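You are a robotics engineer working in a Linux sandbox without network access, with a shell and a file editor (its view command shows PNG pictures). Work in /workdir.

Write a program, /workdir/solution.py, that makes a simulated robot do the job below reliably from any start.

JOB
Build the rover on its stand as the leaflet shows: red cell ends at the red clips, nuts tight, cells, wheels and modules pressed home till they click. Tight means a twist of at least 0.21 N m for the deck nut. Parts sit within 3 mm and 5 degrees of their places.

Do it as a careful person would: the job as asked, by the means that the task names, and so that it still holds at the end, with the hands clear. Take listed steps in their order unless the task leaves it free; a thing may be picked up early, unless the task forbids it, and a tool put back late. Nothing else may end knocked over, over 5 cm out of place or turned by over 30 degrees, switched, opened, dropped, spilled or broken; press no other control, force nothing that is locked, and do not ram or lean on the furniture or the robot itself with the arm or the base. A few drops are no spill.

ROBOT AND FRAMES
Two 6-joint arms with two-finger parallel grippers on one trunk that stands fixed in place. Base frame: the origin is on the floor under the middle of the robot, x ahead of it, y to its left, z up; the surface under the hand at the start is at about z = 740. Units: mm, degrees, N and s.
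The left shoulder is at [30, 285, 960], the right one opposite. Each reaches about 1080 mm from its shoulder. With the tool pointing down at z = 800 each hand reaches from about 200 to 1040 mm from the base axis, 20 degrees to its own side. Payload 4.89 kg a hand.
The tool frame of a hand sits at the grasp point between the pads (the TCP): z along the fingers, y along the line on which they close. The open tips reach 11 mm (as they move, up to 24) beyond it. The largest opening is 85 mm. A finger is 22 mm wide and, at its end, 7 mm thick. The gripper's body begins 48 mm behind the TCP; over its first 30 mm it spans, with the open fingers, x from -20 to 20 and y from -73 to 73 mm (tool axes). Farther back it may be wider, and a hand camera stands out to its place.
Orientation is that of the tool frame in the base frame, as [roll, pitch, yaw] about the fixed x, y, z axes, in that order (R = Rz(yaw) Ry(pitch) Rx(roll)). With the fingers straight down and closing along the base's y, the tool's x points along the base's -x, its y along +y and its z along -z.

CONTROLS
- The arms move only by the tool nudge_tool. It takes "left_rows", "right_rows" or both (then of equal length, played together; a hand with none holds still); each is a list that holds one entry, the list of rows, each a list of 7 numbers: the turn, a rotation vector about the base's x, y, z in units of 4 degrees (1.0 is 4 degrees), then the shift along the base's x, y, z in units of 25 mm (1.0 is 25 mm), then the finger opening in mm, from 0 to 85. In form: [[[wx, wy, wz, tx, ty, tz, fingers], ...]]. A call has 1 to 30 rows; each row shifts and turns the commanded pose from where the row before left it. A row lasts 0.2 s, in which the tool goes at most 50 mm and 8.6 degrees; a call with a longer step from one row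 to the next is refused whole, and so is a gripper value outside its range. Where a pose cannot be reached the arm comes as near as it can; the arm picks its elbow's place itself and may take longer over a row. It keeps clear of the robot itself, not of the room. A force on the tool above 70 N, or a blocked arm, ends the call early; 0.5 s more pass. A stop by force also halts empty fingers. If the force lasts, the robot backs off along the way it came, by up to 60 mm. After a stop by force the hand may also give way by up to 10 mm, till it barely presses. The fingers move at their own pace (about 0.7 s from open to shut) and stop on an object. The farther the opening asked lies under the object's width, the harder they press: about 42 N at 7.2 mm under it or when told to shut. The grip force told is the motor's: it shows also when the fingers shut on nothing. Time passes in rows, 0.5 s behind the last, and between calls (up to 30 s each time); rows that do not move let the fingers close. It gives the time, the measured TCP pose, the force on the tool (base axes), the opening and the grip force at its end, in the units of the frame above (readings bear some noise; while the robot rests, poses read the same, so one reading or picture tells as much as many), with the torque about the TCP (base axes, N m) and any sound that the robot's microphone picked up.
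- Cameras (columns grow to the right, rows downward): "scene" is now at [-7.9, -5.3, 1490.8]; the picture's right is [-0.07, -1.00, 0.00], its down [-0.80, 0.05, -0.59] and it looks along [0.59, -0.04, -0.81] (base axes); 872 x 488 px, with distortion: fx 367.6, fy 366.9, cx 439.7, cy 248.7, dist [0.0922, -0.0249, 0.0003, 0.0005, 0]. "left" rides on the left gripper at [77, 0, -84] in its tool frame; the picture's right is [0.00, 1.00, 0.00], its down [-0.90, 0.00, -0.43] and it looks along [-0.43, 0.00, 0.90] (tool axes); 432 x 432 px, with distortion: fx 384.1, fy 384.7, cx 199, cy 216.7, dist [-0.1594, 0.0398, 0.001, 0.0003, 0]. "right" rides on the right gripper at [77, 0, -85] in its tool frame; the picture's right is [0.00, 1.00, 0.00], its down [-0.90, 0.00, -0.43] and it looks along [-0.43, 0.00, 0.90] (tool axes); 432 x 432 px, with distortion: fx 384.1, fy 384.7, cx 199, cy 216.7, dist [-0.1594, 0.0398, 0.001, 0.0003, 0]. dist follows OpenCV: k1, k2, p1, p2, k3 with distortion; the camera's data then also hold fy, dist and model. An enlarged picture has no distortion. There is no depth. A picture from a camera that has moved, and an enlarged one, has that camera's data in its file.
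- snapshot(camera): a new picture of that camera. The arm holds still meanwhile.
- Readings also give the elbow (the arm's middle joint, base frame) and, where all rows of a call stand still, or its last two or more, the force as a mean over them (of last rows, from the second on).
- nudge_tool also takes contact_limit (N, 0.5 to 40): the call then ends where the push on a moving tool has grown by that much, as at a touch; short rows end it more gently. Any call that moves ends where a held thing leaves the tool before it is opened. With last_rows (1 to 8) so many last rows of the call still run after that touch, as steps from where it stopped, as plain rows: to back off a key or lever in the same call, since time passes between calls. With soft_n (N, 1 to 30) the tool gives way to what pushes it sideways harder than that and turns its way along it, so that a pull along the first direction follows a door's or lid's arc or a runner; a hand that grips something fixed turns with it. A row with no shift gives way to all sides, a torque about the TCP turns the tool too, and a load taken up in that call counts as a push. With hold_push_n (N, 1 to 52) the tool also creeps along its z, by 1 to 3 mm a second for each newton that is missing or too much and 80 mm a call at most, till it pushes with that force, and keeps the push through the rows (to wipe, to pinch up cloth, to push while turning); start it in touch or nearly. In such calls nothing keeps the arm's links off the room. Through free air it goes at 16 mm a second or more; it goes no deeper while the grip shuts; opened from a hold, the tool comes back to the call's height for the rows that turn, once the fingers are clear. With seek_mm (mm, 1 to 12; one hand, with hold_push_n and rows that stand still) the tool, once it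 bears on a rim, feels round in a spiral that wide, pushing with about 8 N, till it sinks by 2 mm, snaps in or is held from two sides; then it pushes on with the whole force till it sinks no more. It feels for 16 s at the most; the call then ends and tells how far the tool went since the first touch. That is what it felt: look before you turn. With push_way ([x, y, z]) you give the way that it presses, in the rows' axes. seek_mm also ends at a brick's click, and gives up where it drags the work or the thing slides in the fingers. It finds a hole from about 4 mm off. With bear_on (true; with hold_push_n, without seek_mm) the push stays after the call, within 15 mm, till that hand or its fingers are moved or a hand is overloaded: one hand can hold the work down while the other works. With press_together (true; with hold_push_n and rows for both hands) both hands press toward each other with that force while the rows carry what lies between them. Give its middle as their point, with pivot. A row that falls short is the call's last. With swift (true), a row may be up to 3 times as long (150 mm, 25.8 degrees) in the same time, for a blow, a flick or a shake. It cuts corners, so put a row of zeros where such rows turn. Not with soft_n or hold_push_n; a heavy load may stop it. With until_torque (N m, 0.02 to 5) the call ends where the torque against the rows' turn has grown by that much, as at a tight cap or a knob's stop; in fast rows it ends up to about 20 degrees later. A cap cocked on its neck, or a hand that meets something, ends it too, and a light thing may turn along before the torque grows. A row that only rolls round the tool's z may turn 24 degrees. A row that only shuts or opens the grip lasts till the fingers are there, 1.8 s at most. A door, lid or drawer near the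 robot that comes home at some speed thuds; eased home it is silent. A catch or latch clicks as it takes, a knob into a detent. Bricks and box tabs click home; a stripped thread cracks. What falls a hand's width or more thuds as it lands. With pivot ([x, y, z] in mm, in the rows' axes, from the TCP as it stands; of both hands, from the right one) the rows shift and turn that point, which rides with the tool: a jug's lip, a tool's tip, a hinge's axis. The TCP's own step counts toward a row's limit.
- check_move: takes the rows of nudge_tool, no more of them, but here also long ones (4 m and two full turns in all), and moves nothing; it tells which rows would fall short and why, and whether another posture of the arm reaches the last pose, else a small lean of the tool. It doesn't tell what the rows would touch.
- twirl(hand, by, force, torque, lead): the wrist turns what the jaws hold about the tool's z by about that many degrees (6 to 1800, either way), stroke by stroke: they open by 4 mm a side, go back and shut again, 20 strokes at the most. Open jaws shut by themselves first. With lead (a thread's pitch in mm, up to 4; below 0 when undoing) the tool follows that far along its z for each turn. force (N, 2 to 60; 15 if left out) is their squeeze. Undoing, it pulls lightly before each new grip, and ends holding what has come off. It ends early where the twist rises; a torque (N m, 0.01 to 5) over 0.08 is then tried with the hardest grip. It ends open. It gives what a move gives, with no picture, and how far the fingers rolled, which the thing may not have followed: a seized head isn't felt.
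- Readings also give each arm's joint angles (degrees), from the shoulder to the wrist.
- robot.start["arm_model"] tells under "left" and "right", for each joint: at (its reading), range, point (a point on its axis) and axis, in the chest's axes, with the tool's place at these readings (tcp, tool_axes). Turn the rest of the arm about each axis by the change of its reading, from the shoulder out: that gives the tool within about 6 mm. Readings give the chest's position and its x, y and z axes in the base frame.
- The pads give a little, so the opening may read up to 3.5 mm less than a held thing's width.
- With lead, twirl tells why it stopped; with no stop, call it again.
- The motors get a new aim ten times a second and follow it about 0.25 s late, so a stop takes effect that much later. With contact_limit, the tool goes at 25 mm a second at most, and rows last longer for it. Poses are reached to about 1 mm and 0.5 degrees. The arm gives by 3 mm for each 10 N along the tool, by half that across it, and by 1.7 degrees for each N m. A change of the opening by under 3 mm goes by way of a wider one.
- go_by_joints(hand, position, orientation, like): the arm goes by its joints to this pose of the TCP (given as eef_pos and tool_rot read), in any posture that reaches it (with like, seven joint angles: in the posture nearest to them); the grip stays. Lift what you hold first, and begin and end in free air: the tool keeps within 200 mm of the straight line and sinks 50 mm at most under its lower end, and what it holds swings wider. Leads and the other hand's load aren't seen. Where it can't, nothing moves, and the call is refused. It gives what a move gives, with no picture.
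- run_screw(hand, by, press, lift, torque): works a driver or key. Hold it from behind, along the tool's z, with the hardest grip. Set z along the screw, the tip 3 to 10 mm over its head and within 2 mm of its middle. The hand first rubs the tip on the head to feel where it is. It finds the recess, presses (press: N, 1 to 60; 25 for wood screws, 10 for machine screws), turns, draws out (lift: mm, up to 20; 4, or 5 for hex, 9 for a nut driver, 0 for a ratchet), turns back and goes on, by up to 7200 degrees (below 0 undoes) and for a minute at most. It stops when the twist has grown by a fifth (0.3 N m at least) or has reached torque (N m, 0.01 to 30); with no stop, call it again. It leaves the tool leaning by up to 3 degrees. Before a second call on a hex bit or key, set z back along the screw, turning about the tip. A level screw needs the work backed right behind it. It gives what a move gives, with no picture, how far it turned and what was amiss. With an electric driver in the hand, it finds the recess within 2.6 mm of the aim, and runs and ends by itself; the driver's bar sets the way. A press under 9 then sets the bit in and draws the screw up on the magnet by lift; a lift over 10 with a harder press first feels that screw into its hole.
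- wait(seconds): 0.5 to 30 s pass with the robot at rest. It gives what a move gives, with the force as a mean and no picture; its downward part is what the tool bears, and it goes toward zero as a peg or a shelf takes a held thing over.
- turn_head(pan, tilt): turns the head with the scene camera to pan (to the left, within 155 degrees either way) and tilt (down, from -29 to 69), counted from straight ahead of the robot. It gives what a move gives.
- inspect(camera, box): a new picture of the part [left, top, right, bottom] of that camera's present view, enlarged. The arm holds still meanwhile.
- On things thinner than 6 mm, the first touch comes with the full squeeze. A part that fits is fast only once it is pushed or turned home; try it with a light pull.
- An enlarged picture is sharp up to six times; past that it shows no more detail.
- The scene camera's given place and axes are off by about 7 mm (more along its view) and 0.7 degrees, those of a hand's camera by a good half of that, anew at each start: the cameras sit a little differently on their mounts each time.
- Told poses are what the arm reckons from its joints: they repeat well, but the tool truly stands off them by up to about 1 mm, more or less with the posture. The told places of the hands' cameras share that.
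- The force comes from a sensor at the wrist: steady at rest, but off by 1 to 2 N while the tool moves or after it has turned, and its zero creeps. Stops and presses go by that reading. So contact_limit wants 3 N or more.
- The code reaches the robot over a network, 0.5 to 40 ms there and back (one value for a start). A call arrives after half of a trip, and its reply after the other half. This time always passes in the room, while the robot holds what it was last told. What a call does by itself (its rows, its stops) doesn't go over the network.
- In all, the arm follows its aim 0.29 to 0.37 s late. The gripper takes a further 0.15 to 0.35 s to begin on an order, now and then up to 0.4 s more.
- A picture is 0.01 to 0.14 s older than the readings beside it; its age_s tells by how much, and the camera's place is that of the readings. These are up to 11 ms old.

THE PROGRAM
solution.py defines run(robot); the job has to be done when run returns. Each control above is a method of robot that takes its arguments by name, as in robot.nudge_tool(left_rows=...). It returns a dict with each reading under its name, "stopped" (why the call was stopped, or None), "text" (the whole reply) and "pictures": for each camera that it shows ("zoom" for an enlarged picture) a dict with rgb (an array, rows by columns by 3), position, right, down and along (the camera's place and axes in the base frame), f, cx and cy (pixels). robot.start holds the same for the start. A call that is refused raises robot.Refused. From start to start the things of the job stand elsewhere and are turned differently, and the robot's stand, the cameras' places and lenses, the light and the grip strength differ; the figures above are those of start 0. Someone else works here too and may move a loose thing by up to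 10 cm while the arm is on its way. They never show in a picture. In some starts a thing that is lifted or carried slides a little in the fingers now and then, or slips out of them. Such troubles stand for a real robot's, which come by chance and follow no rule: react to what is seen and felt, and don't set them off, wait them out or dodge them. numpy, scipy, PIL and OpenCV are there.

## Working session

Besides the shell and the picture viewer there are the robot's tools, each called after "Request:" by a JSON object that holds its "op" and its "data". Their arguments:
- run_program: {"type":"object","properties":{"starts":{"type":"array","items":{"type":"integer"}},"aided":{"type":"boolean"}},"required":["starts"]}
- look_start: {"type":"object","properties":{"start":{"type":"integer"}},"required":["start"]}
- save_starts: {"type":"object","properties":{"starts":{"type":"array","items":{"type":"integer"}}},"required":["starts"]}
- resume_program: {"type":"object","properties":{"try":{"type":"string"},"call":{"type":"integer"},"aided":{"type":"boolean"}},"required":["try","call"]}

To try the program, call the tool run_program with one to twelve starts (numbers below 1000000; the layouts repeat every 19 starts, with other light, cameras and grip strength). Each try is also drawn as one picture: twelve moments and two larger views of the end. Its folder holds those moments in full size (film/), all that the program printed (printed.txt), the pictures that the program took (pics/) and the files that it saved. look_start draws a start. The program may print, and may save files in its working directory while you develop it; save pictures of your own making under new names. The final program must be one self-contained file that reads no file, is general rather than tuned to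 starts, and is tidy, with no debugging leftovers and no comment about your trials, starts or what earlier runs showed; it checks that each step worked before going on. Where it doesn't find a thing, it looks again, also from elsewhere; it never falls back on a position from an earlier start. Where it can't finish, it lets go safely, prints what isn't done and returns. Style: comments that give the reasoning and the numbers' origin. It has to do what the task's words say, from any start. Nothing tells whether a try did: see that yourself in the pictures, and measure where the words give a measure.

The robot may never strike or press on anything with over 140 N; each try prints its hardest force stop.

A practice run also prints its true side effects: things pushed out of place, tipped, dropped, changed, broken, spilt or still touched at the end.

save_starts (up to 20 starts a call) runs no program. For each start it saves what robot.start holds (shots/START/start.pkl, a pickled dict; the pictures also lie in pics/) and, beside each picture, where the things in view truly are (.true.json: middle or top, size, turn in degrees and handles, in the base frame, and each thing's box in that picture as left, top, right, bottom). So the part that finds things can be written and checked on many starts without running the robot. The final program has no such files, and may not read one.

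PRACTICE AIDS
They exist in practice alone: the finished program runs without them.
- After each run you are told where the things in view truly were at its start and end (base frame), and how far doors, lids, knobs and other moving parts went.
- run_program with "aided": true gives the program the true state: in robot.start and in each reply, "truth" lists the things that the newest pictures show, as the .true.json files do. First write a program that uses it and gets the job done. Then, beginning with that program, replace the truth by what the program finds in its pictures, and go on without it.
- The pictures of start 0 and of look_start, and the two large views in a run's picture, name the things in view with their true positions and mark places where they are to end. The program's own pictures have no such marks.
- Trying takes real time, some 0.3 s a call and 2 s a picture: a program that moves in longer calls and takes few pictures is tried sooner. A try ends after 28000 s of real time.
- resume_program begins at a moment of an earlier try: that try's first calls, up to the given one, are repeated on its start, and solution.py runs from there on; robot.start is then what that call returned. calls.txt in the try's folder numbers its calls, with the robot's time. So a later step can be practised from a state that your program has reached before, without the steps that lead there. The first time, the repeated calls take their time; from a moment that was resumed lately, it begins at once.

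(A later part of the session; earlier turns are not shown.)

```bash
cd /workdir && ls -la . src dev && cat src/00_head.py
```

```text
.:
total 48
drwxr-xr-x  9 agent agent 4096 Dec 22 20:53 .
drwxr-xr-x 22 root  root  4096 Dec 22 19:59 ..
drwxr-xr-x  2 agent agent 4096 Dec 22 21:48 dev
drwxr-xr-x  2 agent agent 4096 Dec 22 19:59 pics
drwxr-xr-x 15 agent agent 4096 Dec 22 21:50 runs
drwxr-xr-x 21 agent agent 4096 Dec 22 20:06 shots
-rw-r--r--  1 agent agent 6496 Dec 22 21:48 solution.py
drwxr-xr-x  2 agent agent 4096 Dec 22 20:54 src
drwxr-xr-x  3 agent agent 4096 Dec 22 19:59 start0
drwxr-xr-x  2 agent agent 4096 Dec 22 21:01 tmp

dev:
total 56
drwxr-xr-x 2 agent agent 4096 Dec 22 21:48 .
drwxr-xr-x 9 agent agent 4096 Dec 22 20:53 ..
-rw-r--r-- 1 agent agent 2733 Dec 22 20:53 dims.py
-rw-r--r-- 1 agent agent  925 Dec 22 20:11 e1.py
-rw-r--r-- 1 agent agent 1951 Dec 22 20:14 e2.py
-rw-r--r-- 1 agent agent 2034 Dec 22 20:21 e3.py
-rw-r--r-- 1 agent agent 1164 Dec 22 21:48 e4.py
-rw-r--r-- 1 agent agent 2134 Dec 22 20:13 kin0.py
-rw-r--r-- 1 agent agent  972 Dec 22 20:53 load.py
-rw-r--r-- 1 agent agent 1644 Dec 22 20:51 tri.py
-rw-r--r-- 1 agent agent  842 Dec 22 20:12 view.py
-rw-r--r-- 1 agent agent 5332 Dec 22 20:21 x2_lib.py
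-rw-r--r-- 1 agent agent 2101 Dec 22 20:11 x_lib.py

src:
total 44
drwxr-xr-x 2 agent agent  4096 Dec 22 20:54 .
drwxr-xr-x 9 agent agent  4096 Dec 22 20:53 ..
-rw-r--r-- 1 agent agent  7886 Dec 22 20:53 00_head.py
-rw-r--r-- 1 agent agent  8324 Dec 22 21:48 10_models.py
-rw-r--r-- 1 agent agent 16159 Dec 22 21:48 20_vision.py
"""Build the rover on its stand, step by step as the leaflet shows.

Every part is modelled as a few boxes and cylinders.  The same models serve to find a part in a
picture, to measure how it sits in the fingers, to choose a grasp that hits nothing and to check
that it is home.  Lengths are in mm, angles in degrees, forces in N; poses are 4 x 4 matrices.
"""
import itertools

import cv2
import numpy as np
from scipy.spatial.transform import Rotation


# ---------------------------------------------------------------------------------- geometry

EX, EY, EZ = np.eye(3)


def unit(v):
    return v / np.maximum(np.linalg.norm(v, axis=-1, keepdims=True), 1e-12)


def turn(vector):
    """The rotation matrix of a rotation vector in degrees."""
    return cv2.Rodrigues(np.radians(np.asarray(vector, float)))[0]


def turn_vector(rotation):
    return Rotation.from_matrix(rotation).as_rotvec(degrees=True)


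def angle_between(a, b):
    return float(np.degrees(np.arctan2(np.linalg.norm(np.cross(a, b)), np.dot(a, b))))


def swing(a, b):
    """The shortest rotation that takes direction a to direction b."""
    return turn(unit(np.cross(a, b)) * angle_between(a, b))


def frame(place=(0, 0, 0), rotation=np.eye(3)):
    pose = np.eye(4)
    pose[:3, :3], pose[:3, 3] = rotation, place
    return pose


def inverse(pose):
    return frame(-pose[:3, :3].T @ pose[:3, 3], pose[:3, :3].T)


def apply(pose, points):
    return np.asarray(points, float) @ pose[:3, :3].T + pose[:3, 3]


def shifted(pose, shift):
    return frame(pose[:3, 3] + shift, pose[:3, :3])


def twisted(pose, twist):
    """The pose turned about its own origin and shifted; twist = (turn, shift) in its own axes."""
    return pose @ frame(twist[3:], turn(twist[:3]))


def twist_between(a, b):
    step = inverse(a) @ b
    return np.r_[turn_vector(step[:3, :3]), step[:3, 3]]


def ramp(x, low, high):
    """0 at low, 1 at high, straight in between (high may be the smaller one)."""
    return np.clip((x - low) / (high - low), 0, 1)


# Paints.  METAL mirrors its surroundings and a HOLE shows what lies behind, so neither has a
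# colour of its own; HAND marks the gripper, which only hides things.
(BLUE, RED, ORANGE, YELLOW, GREEN, TEAL, PURPLE, BLACK, WHITE, WOOD,
 METAL, HOLE, HAND, NOTHING) = range(14)


class Solid:
    """A union of painted boxes and cylinders (a cylinder's axis is its own z)."""

    def __init__(self, poses, halves, rounds, paints):
        self.poses, self.halves = np.array(poses, float), np.array(halves, float)
        self.rounds, self.paints = np.array(rounds, bool), np.array(paints, int)

    def __add__(self, other):
        return Solid(*(np.concatenate([a, b]) for a, b in zip(self.columns(), other.columns())))

    def __radd__(self, zero):
        return self

    def __len__(self):
        return len(self.paints)

    def columns(self):
        return self.poses, self.halves, self.rounds, self.paints

    def at(self, pose):
        return Solid(pose @ self.poses, self.halves, self.rounds, self.paints)

    def only(self, keep):
        return Solid(*(column[keep] for column in self.columns()))

    def distances(self, points):
        """Signed distance of each point (columns) from each piece (rows)."""
        local = (points[None] - self.poses[:, None, :3, 3]) @ self.poses[:, :3, :3]
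        out = np.abs(local) - self.halves[:, None]
        r = self.rounds
        out[r, :, 0] = np.hypot(local[r, :, 0], local[r, :, 1]) - self.halves[r, :1]
        out[r, :, 1] = -1e3
        return np.linalg.norm(np.maximum(out, 0), axis=2) + np.minimum(out.max(2), 0)

    def near(self, point, reach):
        return self.only(self.distances(np.array([point], float))[:, 0] < reach)

    def cast(self, eye, rays):
        """For each unit ray from the eye: how far it gets, and the piece it hits (-1: none)."""
        axes = self.poses[:, :3, :3].astype(np.float32)
        start = (eye - self.poses[:, None, :3, 3]).astype(np.float32) @ axes
        way = rays.astype(np.float32) @ axes
        way[np.abs(way) < 1e-7] = 1e-7
        middle, half = -start / way, self.halves[:, None].astype(np.float32) / np.abs(way)
        r = self.rounds
        s, w = start[r, :, :2], way[r, :, :2]
        square = (w * w).sum(2)
        miss = (s[..., 0] * w[..., 1] - s[..., 1] * w[..., 0]) ** 2 / square
        chord = (self.halves[r, :1] ** 2 - miss) / square
        middle[r, :, :2] = (-(s * w).sum(2) / square)[..., None]
        half[r, :, :2] = (np.sign(chord) * np.sqrt(np.abs(chord)))[..., None]
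        enter, leave = (middle - half).max(2), (middle + half).min(2)
        enter[(enter >= leave) | (enter < 0)] = np.inf
        depth = enter.min(0)
        return depth, np.where(np.isfinite(depth), enter.argmin(0), -1)

    def edges(self, eye, gap):
        """Points a gap apart on all edges and outlines, their tangents and their pieces."""
        found = []
        for k, (pose, half, is_round, _) in enumerate(zip(*self.columns())):
            lines = []
            if is_round:
                angles = np.linspace(0, 2 * np.pi, max(12, int(2 * np.pi * half[0] / gap)), False)
                ring = np.stack([np.cos(angles), np.sin(angles), 0 * angles], 1)
                view = apply(inverse(pose), eye)
                for end in (-1, 1) if half[2] > 0.2 else (1,):
                    found.append((pose, k, ring * half[0] + EZ * end * half[2], np.cross(EZ, ring)))
                if np.hypot(*view[:2]) > half[0]:
                    for side in (-1, 1):
                        a = np.arctan2(view[1], view[0]) + side * np.arccos(half[0] / np.hypot(*view[:2]))
                        lines.append((2, half[0] * np.array([np.cos(a), np.sin(a), 0])))
            else:
                for axis, signs in itertools.product(range(3), ((1, 1), (1, -1), (-1, 1), (-1, -1))):
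                    lines.append((axis, half * np.insert(signs, axis, 0)))
            for axis, middle in lines:
                length = 2 * half[axis] - 1.4           # corners are rounded, so stay off them
                if length > 0:
                    count = int(length / gap) + 1
                    along = (np.arange(count) + 0.5 - count / 2) * length / count
                    way = np.tile(np.eye(3)[axis], (count, 1))
                    found.append((pose, k, middle + along[:, None] * way, way))
        return (np.concatenate([apply(pose, p) for pose, _, p, _ in found]),
                np.concatenate([t @ pose[:3, :3].T for pose, _, _, t in found]),
                np.concatenate([np.full(len(p), k) for _, k, p, _ in found]))

    def skin(self, gap):
        """Points about a gap apart all over the surface."""
        found = []
        for pose, half, is_round, _ in zip(*self.columns()):
            grid = np.stack(np.meshgrid(*(np.linspace(-1, 1, int(2 * h / gap) + 2) for h in half)), -1)
            grid = grid[np.abs(grid).max(-1) == 1]
            if is_round:
                grid[:, :2] = unit(grid[:, :2]) * np.abs(grid[:, :2]).max(1, keepdims=True)
            found.append(apply(pose, grid * half))
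        points = np.concatenate(found)
        return points[self.distances(points).min(0) > -0.5]


def box(x, y, z, paint):
    """A box from its three ranges; a single number stands for a range about zero."""
    low, high = np.array([(-r, r) if np.isscalar(r) else sorted(r) for r in (x, y, z)], float).T
    return Solid([frame((low + high) / 2)], [(high - low) / 2], [False], [paint])


def rod(start, end, radius, paint):
    start, end = np.array(start, float), np.array(end, float)
    way = unit(end - start)
    rotation = swing(EZ, way if way[2] >= 0 else -way)
    return Solid([frame((start + end) / 2, rotation)],
                 [(radius, radius, np.linalg.norm(end - start) / 2)], [True], [paint])


def post(z, radius, paint, x=0, y=0):
    return rod((x, y, z[0]), (x, y, z[1]), radius, paint)
```

```bash
cd /workdir && cat src/10_models.py
```

```text
# ------------------------------------------------------------------------------------ the kit
# All sizes were measured on the kit itself.  The rover's frame has its origin on top of the
# chassis plate, midway between the studs, with x to the rear and y to the left.  A part's own
# frame has the rover's axes once it is fitted.

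MAT_Z, TABLE_Z = -31, -41
PLATE_HEIGHT = 740 - TABLE_Z        # first guess, from the table's height; a touch settles it
STUD_X, CELL_X, POCKET_Y = 66, 22, 32
STUD_TOP, DECK_Z, DECK_TOP = 44, 20, 26


def chassis_model():
    model = (box((-84, 95), 55, (-5, 0), BLUE) + box((-115, -84), 39.5, (-5, 0), BLUE)
             + box((-108.2, -102.2), 12, (0, 6.3), BLACK))
    for a, b in itertools.product((-1, 1), (-1, 1)):
        if a > 0:                                       # the nose's slanted sides
            model += box(17, (0, -b * 13), (-5, 0), BLUE).at(frame((-99.3, b * 47.4, 0), turn(EZ * b * 26)))
        model += box((a * CELL_X - 8.8, a * CELL_X + 8.8), (b * 33.4, b * 37), (0, 12.5), RED if b < 0 else BLACK)
        pocket = box(10.4, (-21.2, -18.4), (0, 7), BLUE) + box(10.4, (18.4, 21.2), (0, 7), BLUE)
        for c in (-1, 1):
            model += box((a * CELL_X + c * 9.6, a * CELL_X + c * 12.4), (b * 20.1, b * 25.9), (0, 8.5), BLACK)
            pocket += box((c * 10.4, c * 13.2), 21.2, (0, 7.5), BLUE)
        model += pocket.at(frame((a * STUD_X, b * POCKET_Y, 0)))
    for x in (-STUD_X, STUD_X):
        model += post((0, 20.5), 4, BLUE, x) + post((20.5, STUD_TOP - 1), 4, WHITE, x)
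    return model


CHASSIS = chassis_model()
STAND = (box((-121, 101), 30, (MAT_Z, -5), WOOD) + box(20, 61.5, (MAT_Z, -5), WOOD)
         + box((-121, -115.5), 30, (-5, -1), WOOD) + box((95.5, 101), 30, (-5, -1), WOOD)
         + box(20, (55.5, 61.5), (-5, -1), WOOD) + box(20, (-61.5, -55.5), (-5, -1), WOOD))
# The table, the mat, and the wooden strips on which the cells and the deck are laid out.
MAT = box((-200, 160), 430, (TABLE_Z, MAT_Z), NOTHING)
FLOOR = (box(900, 1200, (TABLE_Z - 30, TABLE_Z), NOTHING) + MAT
         + sum(box((x - 1.5, x + 1.5), (160, 200), (MAT_Z, MAT_Z + 3), WOOD) for x in (41, 59, 96, 114))
         + sum(box((68, 132), (y - 4, y + 4), (MAT_Z, MAT_Z + 8), WOOD) for y in (-235, -305)))
# The leaflet is an A3 board that leans back; its frame's origin is the middle of its foot.
LEAFLET = box((0, 5), 211, (0, 300), WHITE)
LEAFLET_LEAN, LEAFLET_COLUMNS, LEAFLET_ROWS = 30, (-202, -101, 0, 101, 202), (5, 95, 184.5, 272.5)


def spins(axis, count):
    return [frame(rotation=turn(axis * 360 * k / count)) for k in range(count)]


def both_ends(z, radius, paint):
    return post((z - 0.02, z), radius, paint) + post((-z, 0.02 - z), radius, paint)


class Kind:
    """One kind of part.

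    key is the paint that gives it away.  ups are its axes that may point up as it lies, the
    usual one first.  axis is the one it is round about, if any, and twins are the turns that
    leave it unchanged.  Each grip is (point, closing direction, width, how far the fingertips
    may reach past the point).
    """

    def __init__(self, name, count, solid, key, ups, grips, axis=None, twins=(np.eye(4),)):
        self.name, self.count, self.solid, self.key = name, count, solid, key
        self.ups, self.grips, self.axis, self.twins = ups, grips, axis, twins
        self.skin = solid.skin(3)
        self.middle = (self.skin.min(0) + self.skin.max(0)) / 2
        self.radius = np.linalg.norm(self.skin - self.middle, axis=1).max()

    def resting(self, up, yaw, spot):
        """The pose with that axis up, its middle over the spot and its lowest point level with it."""
        rotation = turn(EZ * yaw) @ (swing(up, EZ) if up[2] > -1 else turn(EX * 180))
        middle = rotation @ self.middle
        return frame(spot - np.array([middle[0], middle[1], (self.skin @ rotation[2]).min()]), rotation)


FLIPS = spins(EX, 2)
SPACER = Kind('spacer', 2, post((-9.95, 9.95), 8, WHITE) + both_ends(10, 4.4, HOLE), WHITE, (EZ, EX),
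              [((0, 0, 5), EY, 16, (4, 6)), ((0, 0, 0), EY, 16, (5, 8))], EZ,
              [s @ f for f in FLIPS for s in spins(EZ, 24)])
NUT = Kind('nut', 2, post((-6.9, 6.9), 13.8, METAL) + both_ends(6.95, 13.8, WHITE) + both_ends(7, 4.35, HOLE),
           WHITE, (EZ, EX), [((0, 0, 3), EY, 28, (3, 6))], EZ, [s @ f for f in FLIPS for s in spins(EZ, 24)])
WHEEL = Kind('wheel', 4, post((-7, 7), 27.7, BLACK) + post((-7.9, 7.9), 24, BLACK)
             + both_ends(7.95, 20.3, WHITE) + both_ends(8, 3.2, HOLE), BLACK, (EZ, EX),
             [((0, 0, 2), EY, 56, (2, 4, 7))], EZ, [s @ f for f in FLIPS for s in spins(EZ, 24)])
CELL = Kind('cell', 2, rod((0, -20, 0), (0, 32, 0), 9, GREEN) + rod((0, -32, 0), (0, -20, 0), 9, RED),
            GREEN, (EZ,), [((0, 0, 0), EX, 18, (6,)), ((0, 15, 0), EX, 18, (6,)), ((0, -15, 0), EX, 18, (6,)),
                           ((0, 0, 0), EY, 65, (6,))], EY, spins(EY, 24))
MOTOR = Kind('motor', 4, box(9.8, (-2.6, 17.9), 9.8, YELLOW) + box(9.5, (-18, -2.6), 9.5, METAL)
             + rod((0, 17.9, 0), (0, 38.5, 0), 2.9, METAL), YELLOW, (EZ, EY),
             [((0, 1, 5), EX, 20, (4.5,)), ((0, 1, 0), EX, 20, (7,))], twins=spins(EY, 4))
LINE = Kind('line sensor', 1, box(7.5, 28, (0, 10.7), RED)
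            + sum(box((-8.4, -3), (y - 3, y + 3), (2.5, 11.4), BLACK) for y in (-20, 0, 20)),
            RED, (EZ, EX, -EX, -EZ), [((0, 0, 6), EY, 56, (4,)), ((0, 0, 6), EX, 15.5, (4,)),
                                      ((0, 16, 6), EX, 15.5, (4,)), ((0, -16, 6), EX, 15.5, (4,))])
DECK = Kind('deck', 1, box(103, 27, (0, 5.6), ORANGE) + box((-97, -91), 9, (5.6, 12.2), BLACK)
            + box(16, 2.9, (5.6, 12.2), BLACK) + post((5.6, 12.2), 4, BLACK, 94)
            + sum(post((5.6, 5.65), 4.5, HOLE, x) for x in (-STUD_X, STUD_X)), ORANGE, (EZ,),
            [((0, 0, 3), EY, 54, (8, 5, 2))])
BOARD = Kind('controller', 1, box(27.8, 21.8, (11, 13.5), GREEN) + box(21, 13, (0, 11), BLACK)
             + box(24, (16.2, 21.8), (13.5, 21), BLACK) + box(24, (-21.8, -16.2), (13.5, 21), BLACK)
             + box((-4, 12), 8, (13.5, 16), BLACK) + box((17.2, 28), 6.9, (13.5, 20), METAL)
             + box((17.2, 28), 6.9, (20, 20.05), WHITE) + post((13.5, 17.5), 3.5, RED, -17.8),
             GREEN, (EZ, -EZ, EY, -EY), [((0, 0, 15), EY, 44, (8, 5)), ((0, 0, 13), EX, 56, (6,))])
SONAR = Kind('sonar', 1, box((1, 5), 22.8, (11.5, 33.8), TEAL) + box(7.3, 15.9, (0, 10.7), BLACK)
             + sum(rod((-7.8, y, 23), (1, y, 23), 7.8, METAL) + rod((-7.85, y, 23), (-7.8, y, 23), 6.7, BLACK)
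                   for y in (-13, 13)),
             TEAL, (EZ, -EX, EX), [((3, 0, 23), EY, 46, (8, 2)), ((-1.4, 0, 23), EX, 13, (6,))])
BEACON = Kind('beacon', 1, post((0, 7.4), 7.8, BLACK) + post((7.4, 22), 8, PURPLE) + post((22, 24.3), 7.2, PURPLE)
              + post((24.3, 25.6), 5, PURPLE), PURPLE, (EZ, EX), [((0, 0, 14), EY, 16, (8, 4))], EZ, spins(EZ, 24))
# Parts with a telling colour come first: once found, they can't be taken for a plain one.
KINDS = (DECK, MOTOR, CELL, BOARD, LINE, SONAR, BEACON, WHEEL, NUT, SPACER)


def fingertip(width):
    """How far the tips reach past the TCP: they swing on 57.5 mm links, 11 mm when wide open."""
    return np.sqrt(57.5 ** 2 - (width / 2 - 5.7) ** 2) - 33.2


def hand_model(width):
    """The gripper with its camera and wrist, in the tool's frame; the first two pieces are the pads."""
    half, tip = width / 2, fingertip(width)

    def link(a, b, across):
        a, b = np.array([0, *a]), np.array([0, *b])
        return box(across, 6, np.linalg.norm(b - a) / 2 + 3, HAND).at(frame((a + b) / 2, swing(EZ, b - a)))

    pad = box(11, (half, half + 7.5), (tip - 37.5, tip), HAND)
    finger = (box(8.5, (half + 7.5, half + 13), (tip - 40, tip - 6), HAND)
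              + link((half + 8, tip - 42), (half + 25, tip - 51), 14)
              + link((half + 25, tip - 51), (64 + width / 20, -72 - width / 7), 14)
              + link((half + 7, tip - 45), (13, -77), 19.5))
    mirror = frame(rotation=turn(EZ * 180))
    return (pad + pad.at(mirror) + finger + finger.at(mirror) + box(18, 22, (-92, -50), HAND)
            + box(20, 42, (-92, -68), HAND) + post((-140, -88), 38, HAND) + post((-290, -140), 45, HAND)
            + box((30, 98), 17, (-125, -79), HAND) + box((-56, -30), 19, (-127, -78), HAND))
```

```bash
cd /workdir && cat src/20_vision.py
```

```text
# ------------------------------------------------------------------------------------ vision

MAT_COLOUR = np.array([0.80, 0.92, 1.0])        # the mat's slate blue in neutral light
# Hue, its tolerance and the saturation from which each coloured paint counts.  Sheen pales
# a paint to about half of its saturation; the mat's stays under 0.35.
HUES = {BLUE: (218, 16, 0.40), RED: (358, 12, 0.38), ORANGE: (25, 9, 0.45), YELLOW: (52, 11, 0.40),
        GREEN: (135, 22, 0.28), TEAL: (179, 12, 0.40), PURPLE: (274, 22, 0.28), WOOD: (39, 10, 0.18)}


class View:
    """An undistorted picture with its camera, white-balanced and scaled by the mat's brightness."""

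    def __init__(self, picture, mount=np.eye(4), gains=np.ones(3), hands=None):
        axes = np.array([picture['right'], picture['down'], picture['along']]).T
        self.told = frame(picture['position'], Rotation.from_matrix(axes).as_matrix())
        self.pose = self.told @ mount
        self.f, self.centre = picture['f'], np.array([picture['cx'], picture['cy']])
        self.raw, self.hands = picture['rgb'], hands
        self.size = np.array(self.raw.shape[1::-1])
        self.balance(gains)

    def balance(self, gains):
        self.image = cv2.GaussianBlur(self.raw.astype(np.float32), (0, 0), 0.7) * np.float32(gains / 255)
        self.hsv = cv2.cvtColor(self.image, cv2.COLOR_RGB2HSV)
        self.maps = {}
        hue, saturation, value = self.hsv.transpose(2, 0, 1)
        mat = (np.abs(hue - 203) < 25) & (saturation > 0.1) & (saturation < 0.33) & (value > 0.25)
        self.level = float(np.percentile(value[mat], 60)) if mat.mean() > 0.04 else 0.52

    @property
    def eye(self):
        return self.pose[:3, 3]

    def project(self, points):
        local = apply(inverse(self.pose), points)
        return local[..., :2] / np.maximum(local[..., 2:], 1) * self.f + self.centre

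    def rays(self, pixels):
        plane = (np.asarray(pixels, float) - self.centre) / self.f
        return unit(np.concatenate([plane, np.ones_like(plane[..., :1])], -1)) @ self.pose[:3, :3].T

    def on_level(self, pixels, z):
        rays = self.rays(pixels)
        return self.eye + rays * ((z - self.eye[2]) / np.minimum(rays[..., 2:], -1e-3))

    def inside(self, pixels, margin=0):
        return ((pixels >= margin) & (pixels <= self.size - 1 - margin)).all(-1)

    def scale(self, point):
        """Pixels per mm at that point."""
        return self.f / max(apply(inverse(self.pose), point)[2], 1)

    def fineness(self):
        """Pixels per mm on the mat, in the middle of the picture."""
        return max(0.5, self.scale(self.on_level(self.size / 2, PLATE_HEIGHT + MAT_Z)))

    def evidence(self, paint):
        """As likeness, but white counts only where it stands out: the table is nearly white too."""
        if paint == WHITE:
            return self.likeness(WHITE) * (0.25 + 0.75 * self.likeness(NOTHING))
        return self.likeness(paint)

    def likeness(self, paint):
        """For each pixel, from 0 to 1, how well it passes for that paint."""
        if paint not in self.maps:
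            hue, saturation, value = self.hsv.transpose(2, 0, 1)
            bright = value / self.level
            if paint in HUES:
                middle, tolerance, pale = HUES[paint]
                off = np.abs((hue - middle + 180) % 360 - 180)
                like = (ramp(off, 1.7 * tolerance, tolerance) * ramp(saturation, pale - 0.08, pale + 0.06)
                        * ramp(bright, 0.15, 0.3))
            elif paint == BLACK:
                chroma = saturation * bright
                like = ramp(bright, 0.95, 0.6) * np.maximum(ramp(chroma, 0.2, 0.1), ramp(bright, 0.65, 0.4))
            elif paint == WHITE:
                warm = np.abs(hue - 203) > 45                   # the mat is always bluish
                like = ramp(bright, 0.7, 1.0) * ramp(saturation, np.where(warm, 0.26, 0.17), np.where(warm, 0.16, 0.09))
            elif paint == HOLE:                                 # darker than what lies within 5 mm
                size = 2 * int(5 * self.fineness()) + 1
                like = ramp(value / np.maximum(cv2.dilate(value, np.ones((size, size))), 0.01), 0.9, 0.65)
            elif paint == NOTHING:                              # stands out from the mat or the table
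                shrink = 0.3 / self.fineness()
                small = cv2.resize(np.uint8(255 * value.clip(0, 1)), None, None, shrink, shrink, cv2.INTER_AREA)
                ground = cv2.resize(cv2.medianBlur(small, 19), tuple(map(int, self.size))) / 255
                like = ramp(np.abs(value / np.maximum(ground, 0.05) - 1), 0.04, 0.14)
            else:
                like = np.full_like(hue, 0.5)
            self.maps[paint] = like.astype(np.float32)
        return self.maps[paint]


def sample(image, pixels):
    pixels = pixels.astype(np.float32)
    return cv2.remap(image, pixels[..., 0], pixels[..., 1], cv2.INTER_LINEAR, borderMode=cv2.BORDER_REPLICATE)


class Outline:
    """The colour borders that a solid should show in a view, and where the picture has them.

    shift is how far (pixels, along normals) each border really lies from where it is expected,
    weight how clear it is, and slope the change of shift per mm that its point moves.
    """

    def __init__(self, view, solid, reach, others=None):
        scale = view.scale(solid.poses[:, :3, 3].mean(0))
        points, tangents, pieces = solid.edges(view.eye, max(1.0, 4 / scale))
        pixels = view.project(points)
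        along = unit(view.project(points + 0.1 * tangents) - pixels)
        normals = np.stack([-along[:, 1], along[:, 0]], 1)
        keep = view.inside(pixels, 3)
        scene = sum(s for s in (solid, others, view.hands) if s is not None)
        distance = np.linalg.norm(points - view.eye, axis=1)
        keep[keep] = scene.cast(view.eye, view.rays(pixels[keep]))[0] > distance[keep] - 0.6
        points, pixels, normals, along, pieces = (a[keep] for a in (points, pixels, normals, along, pieces))
        hits = [scene.cast(view.eye, view.rays(pixels + side * 0.3 * scale * normals))[1] for side in (-1, 1)]
        paints = [np.where(hit < 0, NOTHING, scene.paints[hit]) for hit in hits]
        keep = (((hits[0] == pieces) | (hits[1] == pieces)) & (paints[0] != paints[1])
                & (np.minimum(*paints) < METAL))
        if view.hands is not None:                      # stay well off the fingers' outline
            for side in (-1, 1):
                beside = view.rays(pixels + side * (1.0 * scale + 2) * normals)
                keep &= view.hands.cast(view.eye, beside)[1] < 0
        self.points, self.pixels, self.normals, self.pieces = (a[keep] for a in (points, pixels, normals, pieces))
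        self.paints, self.scale = [p[keep] for p in paints], scale
        self.slope = np.stack([((view.project(self.points + 0.1 * axis) - self.pixels) * self.normals).sum(1) / 0.1
                               for axis in np.eye(3)], 1)
        self.shift = self.weight = np.zeros(0)
        if keep.any():
            self.search(view, along[keep], max(2.5, reach * scale))

    def search(self, view, along, reach):
        side = 3                                        # the colours are read this many pixels off
        steps = np.arange(-int(reach) - side - 1, int(reach) + side + 2)
        line = self.pixels[:, None] + steps[None, :, None] * self.normals[:, None]
        colours = sum(sample(view.image, line + k * along[:, None]) for k in (-1.3, 0, 1.3)) / 3
        strength = np.linalg.norm(np.gradient(colours, axis=1), axis=2) / view.level
        fits = np.ones_like(strength)
        for paint in np.unique(self.paints):
            if paint < METAL:
                like = sample(view.likeness(paint), line)
                for sign, paints in zip((-1, 1), self.paints):
                    own, across = np.roll(like, -sign * side, 1), np.roll(like, sign * side, 1)
                    fits[paints == paint] *= ((0.08 + 0.92 * own) * (1 - 0.6 * across))[paints == paint]
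        peak = (strength >= np.roll(strength, 1, 1)) & (strength > np.roll(strength, -1, 1)) & (np.abs(steps) <= reach)
        clear = peak * np.sqrt(fits) * strength / (strength + 0.06)
        best = (clear * np.exp(-0.7 * (steps / reach) ** 2)).argmax(1).clip(1, len(steps) - 2)
        rows = np.arange(len(best))
        before, top, after = (strength[rows, best + k] for k in (-1, 0, 1))
        self.shift = steps[best] + np.clip(0.5 * (after - before) / np.maximum(2 * top - before - after, 1e-6), -1, 1)
        self.weight = clear[rows, best] * view.inside(self.pixels + self.shift[:, None] * self.normals, 2)

    def equations(self, pose, reach):
        """Weighted rows of "a twist of that pose moves each border to where it is seen"."""
        local, slope = apply(inverse(pose), self.points), self.slope @ pose[:3, :3]
        jacobian = np.hstack([np.radians(np.cross(local, slope)), slope])
        # Single borders are good to about 0.3 pixels or 0.1 mm, but neighbours err alike.
        error = 3 * np.hypot(0.3, 0.1 * self.scale)
        weight = self.weight / np.sqrt(1 + (self.shift / max(0.6, 0.4 * reach * self.scale)) ** 2) / error
        return jacobian * weight[:, None], self.shift * weight

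    def agreement(self):
        """How much of the expected outline is there, from 0 to about 0.8."""
        return self.weight * np.exp(-0.5 * (self.shift / np.hypot(0.9, 0.3 * self.scale)) ** 2)


def fit(views, solid, pose, spread, reaches=(4, 2.5, 1.5, 1, 0.7), others=None):
    """Move a solid from a guessed pose onto its outline in the views; give the pose and the match.

    spread is how far the guess may be off (turns, then shifts, in the pose's own axes) or a
    6 x 6 matrix that takes a twist to its size in such units.
    """
    guess, stiffness = pose, np.diag(1 / np.array(spread, float)) if np.ndim(spread) == 1 else spread
    for reach in reaches:
        outlines = [Outline(view, solid.at(pose), reach, others) for view in views]
        rows = [o.equations(pose, reach) for o in outlines] + [(stiffness, stiffness @ twist_between(pose, guess))]
        pose = twisted(pose, np.linalg.lstsq(*(np.concatenate(r) for r in zip(*rows)), rcond=None)[0])
    seen = np.concatenate([Outline(view, solid.at(pose), reaches[-1], others).agreement() for view in views])
    return pose, float(seen.sum() / (len(seen) + 5))


def patch(view, point, radius, fineness):
    """A square grid of pixels round a point, with so many to the mm."""
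    count = int(radius * fineness)
    steps = np.arange(-count, count + 1) * view.scale(point) / fineness
    return view.project(point) + np.stack(np.meshgrid(steps, steps), -1)


def in_sight(view, pixels, distance, others):
    """Which of these pixels are in the picture, with nothing known nearer than that distance."""
    free = view.inside(pixels)
    for solid in (others, view.hands):
        if solid is not None and len(solid):
            depth = solid.cast(view.eye, view.rays(pixels).reshape(-1, 3))[0].reshape(free.shape)
            free &= depth > distance
    return free


def drawn(view, solid, pixels):
    """The paint and the distance of the solid in each of these pixels."""
    depth, piece = solid.cast(view.eye, view.rays(pixels).reshape(-1, 3))
    return np.where(piece < 0, NOTHING, solid.paints[piece]).reshape(pixels.shape[:2]), depth.reshape(pixels.shape[:2])


def rim(paints, width):
    """A band of that many pixels round what is drawn, one pixel off it."""
    inside = np.uint8(paints != NOTHING)
    return cv2.dilate(inside, np.ones((2 * width + 3,) * 2)) > cv2.dilate(inside, np.ones((3, 3)))


def colour_match(view, kind, pose, others):
    """From 0 to 1: each paint is where it should be, and the key paint ends where the part does."""
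    middle = apply(pose, kind.middle)
    pixels = patch(view, middle, kind.radius + 5, min(1.5, 60 / kind.radius))
    paints, depth = drawn(view, kind.solid.at(pose), pixels)
    free = in_sight(view, pixels, np.where(paints == NOTHING, np.linalg.norm(middle - view.eye), depth - 1), others)
    sums = np.array([(sample(view.evidence(p), pixels)[(paints == p) & free].sum(), ((paints == p) & free).sum())
                     for p in np.unique(kind.solid.paints) if p != METAL])
    if sums[:, 1].sum() < 0.15 * (paints != NOTHING).sum():
        return 0.0
    shares = np.sqrt(sums[:, 1])                        # small paints count for more than their area
    found = (sums[:, 0] / np.maximum(sums[:, 1], 1)) @ shares / shares.sum()
    beyond = sample(view.evidence(kind.key), pixels)[rim(paints, 3) & free]
    return float(found * (1 - (0.4 if kind.key == BLACK else 0.8) * beyond.sum() / (len(beyond) + 1)))


def guesses(view, kind, spot, slack, others):
    """Resting poses within slack of a spot on the floor that suit the colours best, best first."""
    fineness = min(0.9, 32 / kind.radius)
    point = spot + EZ * min(kind.radius, 12)
    wide, narrow = (patch(view, point, kind.radius + 7 + extra, fineness) for extra in (slack, 0))
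    free = in_sight(view, wide, np.linalg.norm(point - view.eye) + 10, others)
    blur = 0.3 * view.scale(point) / fineness
    seen = {p: sample(cv2.GaussianBlur(view.evidence(p), (0, 0), blur), wide) * free
            for p in np.unique(kind.solid.paints) if p != METAL}
    found = []
    for up in kind.ups:
        is_round = kind.axis is not None and abs(up @ kind.axis) > 0.5
        best = []
        for yaw in [0] if is_round else np.arange(0, 360, 5 if kind.radius > 60 else 15):
            pose = kind.resting(up, yaw, spot)
            paints = drawn(view, kind.solid.at(pose), narrow)[0]
            score = -cv2.matchTemplate(seen[kind.key], np.float32(rim(paints, 2)), cv2.TM_CCORR) * 0.5
            for p, like in seen.items():
                score += cv2.matchTemplate(np.float32(2 * like - 0.8 * free), np.float32(paints == p), cv2.TM_CCORR)
            _, top, _, (column, row) = cv2.minMaxLoc(score)
            there = view.on_level(wide[row + len(narrow) // 2, column + len(narrow) // 2], point[2])
            best.append((top, yaw, shifted(pose, there - point)))
        first = max(best, key=lambda b: b[0])
        # A part that is nearly alike from both ends needs the opposite heading tried as well.
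        back = [b for b in best if abs((b[1] - first[1]) % 360 - 180) < 40]
        found += [first] + ([max(back, key=lambda b: b[0])] if back and kind is not SPACER else [])
    found.sort(key=lambda b: -b[0])
    return [pose for top, _, pose in found[:4] if top > max(0, 0.6 * found[0][0])]


def resting_spread(pose, kind, tilt, lift, sideways=6, yaw=10):
    """The spread for fit of a part that lies on something: tilt and lift say how firmly."""
    own = np.zeros((6, 6))
    own[:3, :3] = own[3:, 3:] = pose[:3, :3]
    stiffness = own / np.array([tilt, tilt, yaw, sideways, sideways, lift])[:, None]
    return stiffness if kind.axis is None else np.vstack([stiffness, np.r_[kind.axis, 0, 0, 0]])


def settle(views, kind, pose, others, spread, reaches=(4, 2.5, 1.5, 1, 0.7)):
    """Fit a part in the views; give its pose and a score that is about 0.3 to 0.7 if it is there."""
    pose, edges = fit(views, kind.solid, pose, spread, reaches, others)
    colours = [c for c in (colour_match(view, kind, pose, others) for view in views) if c > 0]
    return pose, edges * float(np.mean(colours or [0]))


def blobs(view, kind, others, count):
    """The pixels round which there is most of the kind's key paint, not counting known things."""
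    shrink = 0.4 / view.fineness()
    like = cv2.resize(view.evidence(kind.key), None, None, shrink, shrink, cv2.INTER_AREA)
    pixels = (np.stack(np.meshgrid(*map(np.arange, like.shape[::-1])), -1) + 0.5) / shrink - 0.5
    some = like > 0.2
    like[some] *= in_sight(view, pixels[some][None], 1e6, others)[0] if some.any() else 0
    size = 0.4 * min(0.5 * kind.radius, 22)
    peaks = cv2.GaussianBlur(like, (0, 0), size) - 0.8 * cv2.GaussianBlur(like, (0, 0), 3 * size)
    top = (peaks == cv2.dilate(peaks, np.ones((2 * int(size) + 3,) * 2))) & (peaks > 0.025)
    return pixels[top][np.argsort(-peaks[top])[:count]]
```

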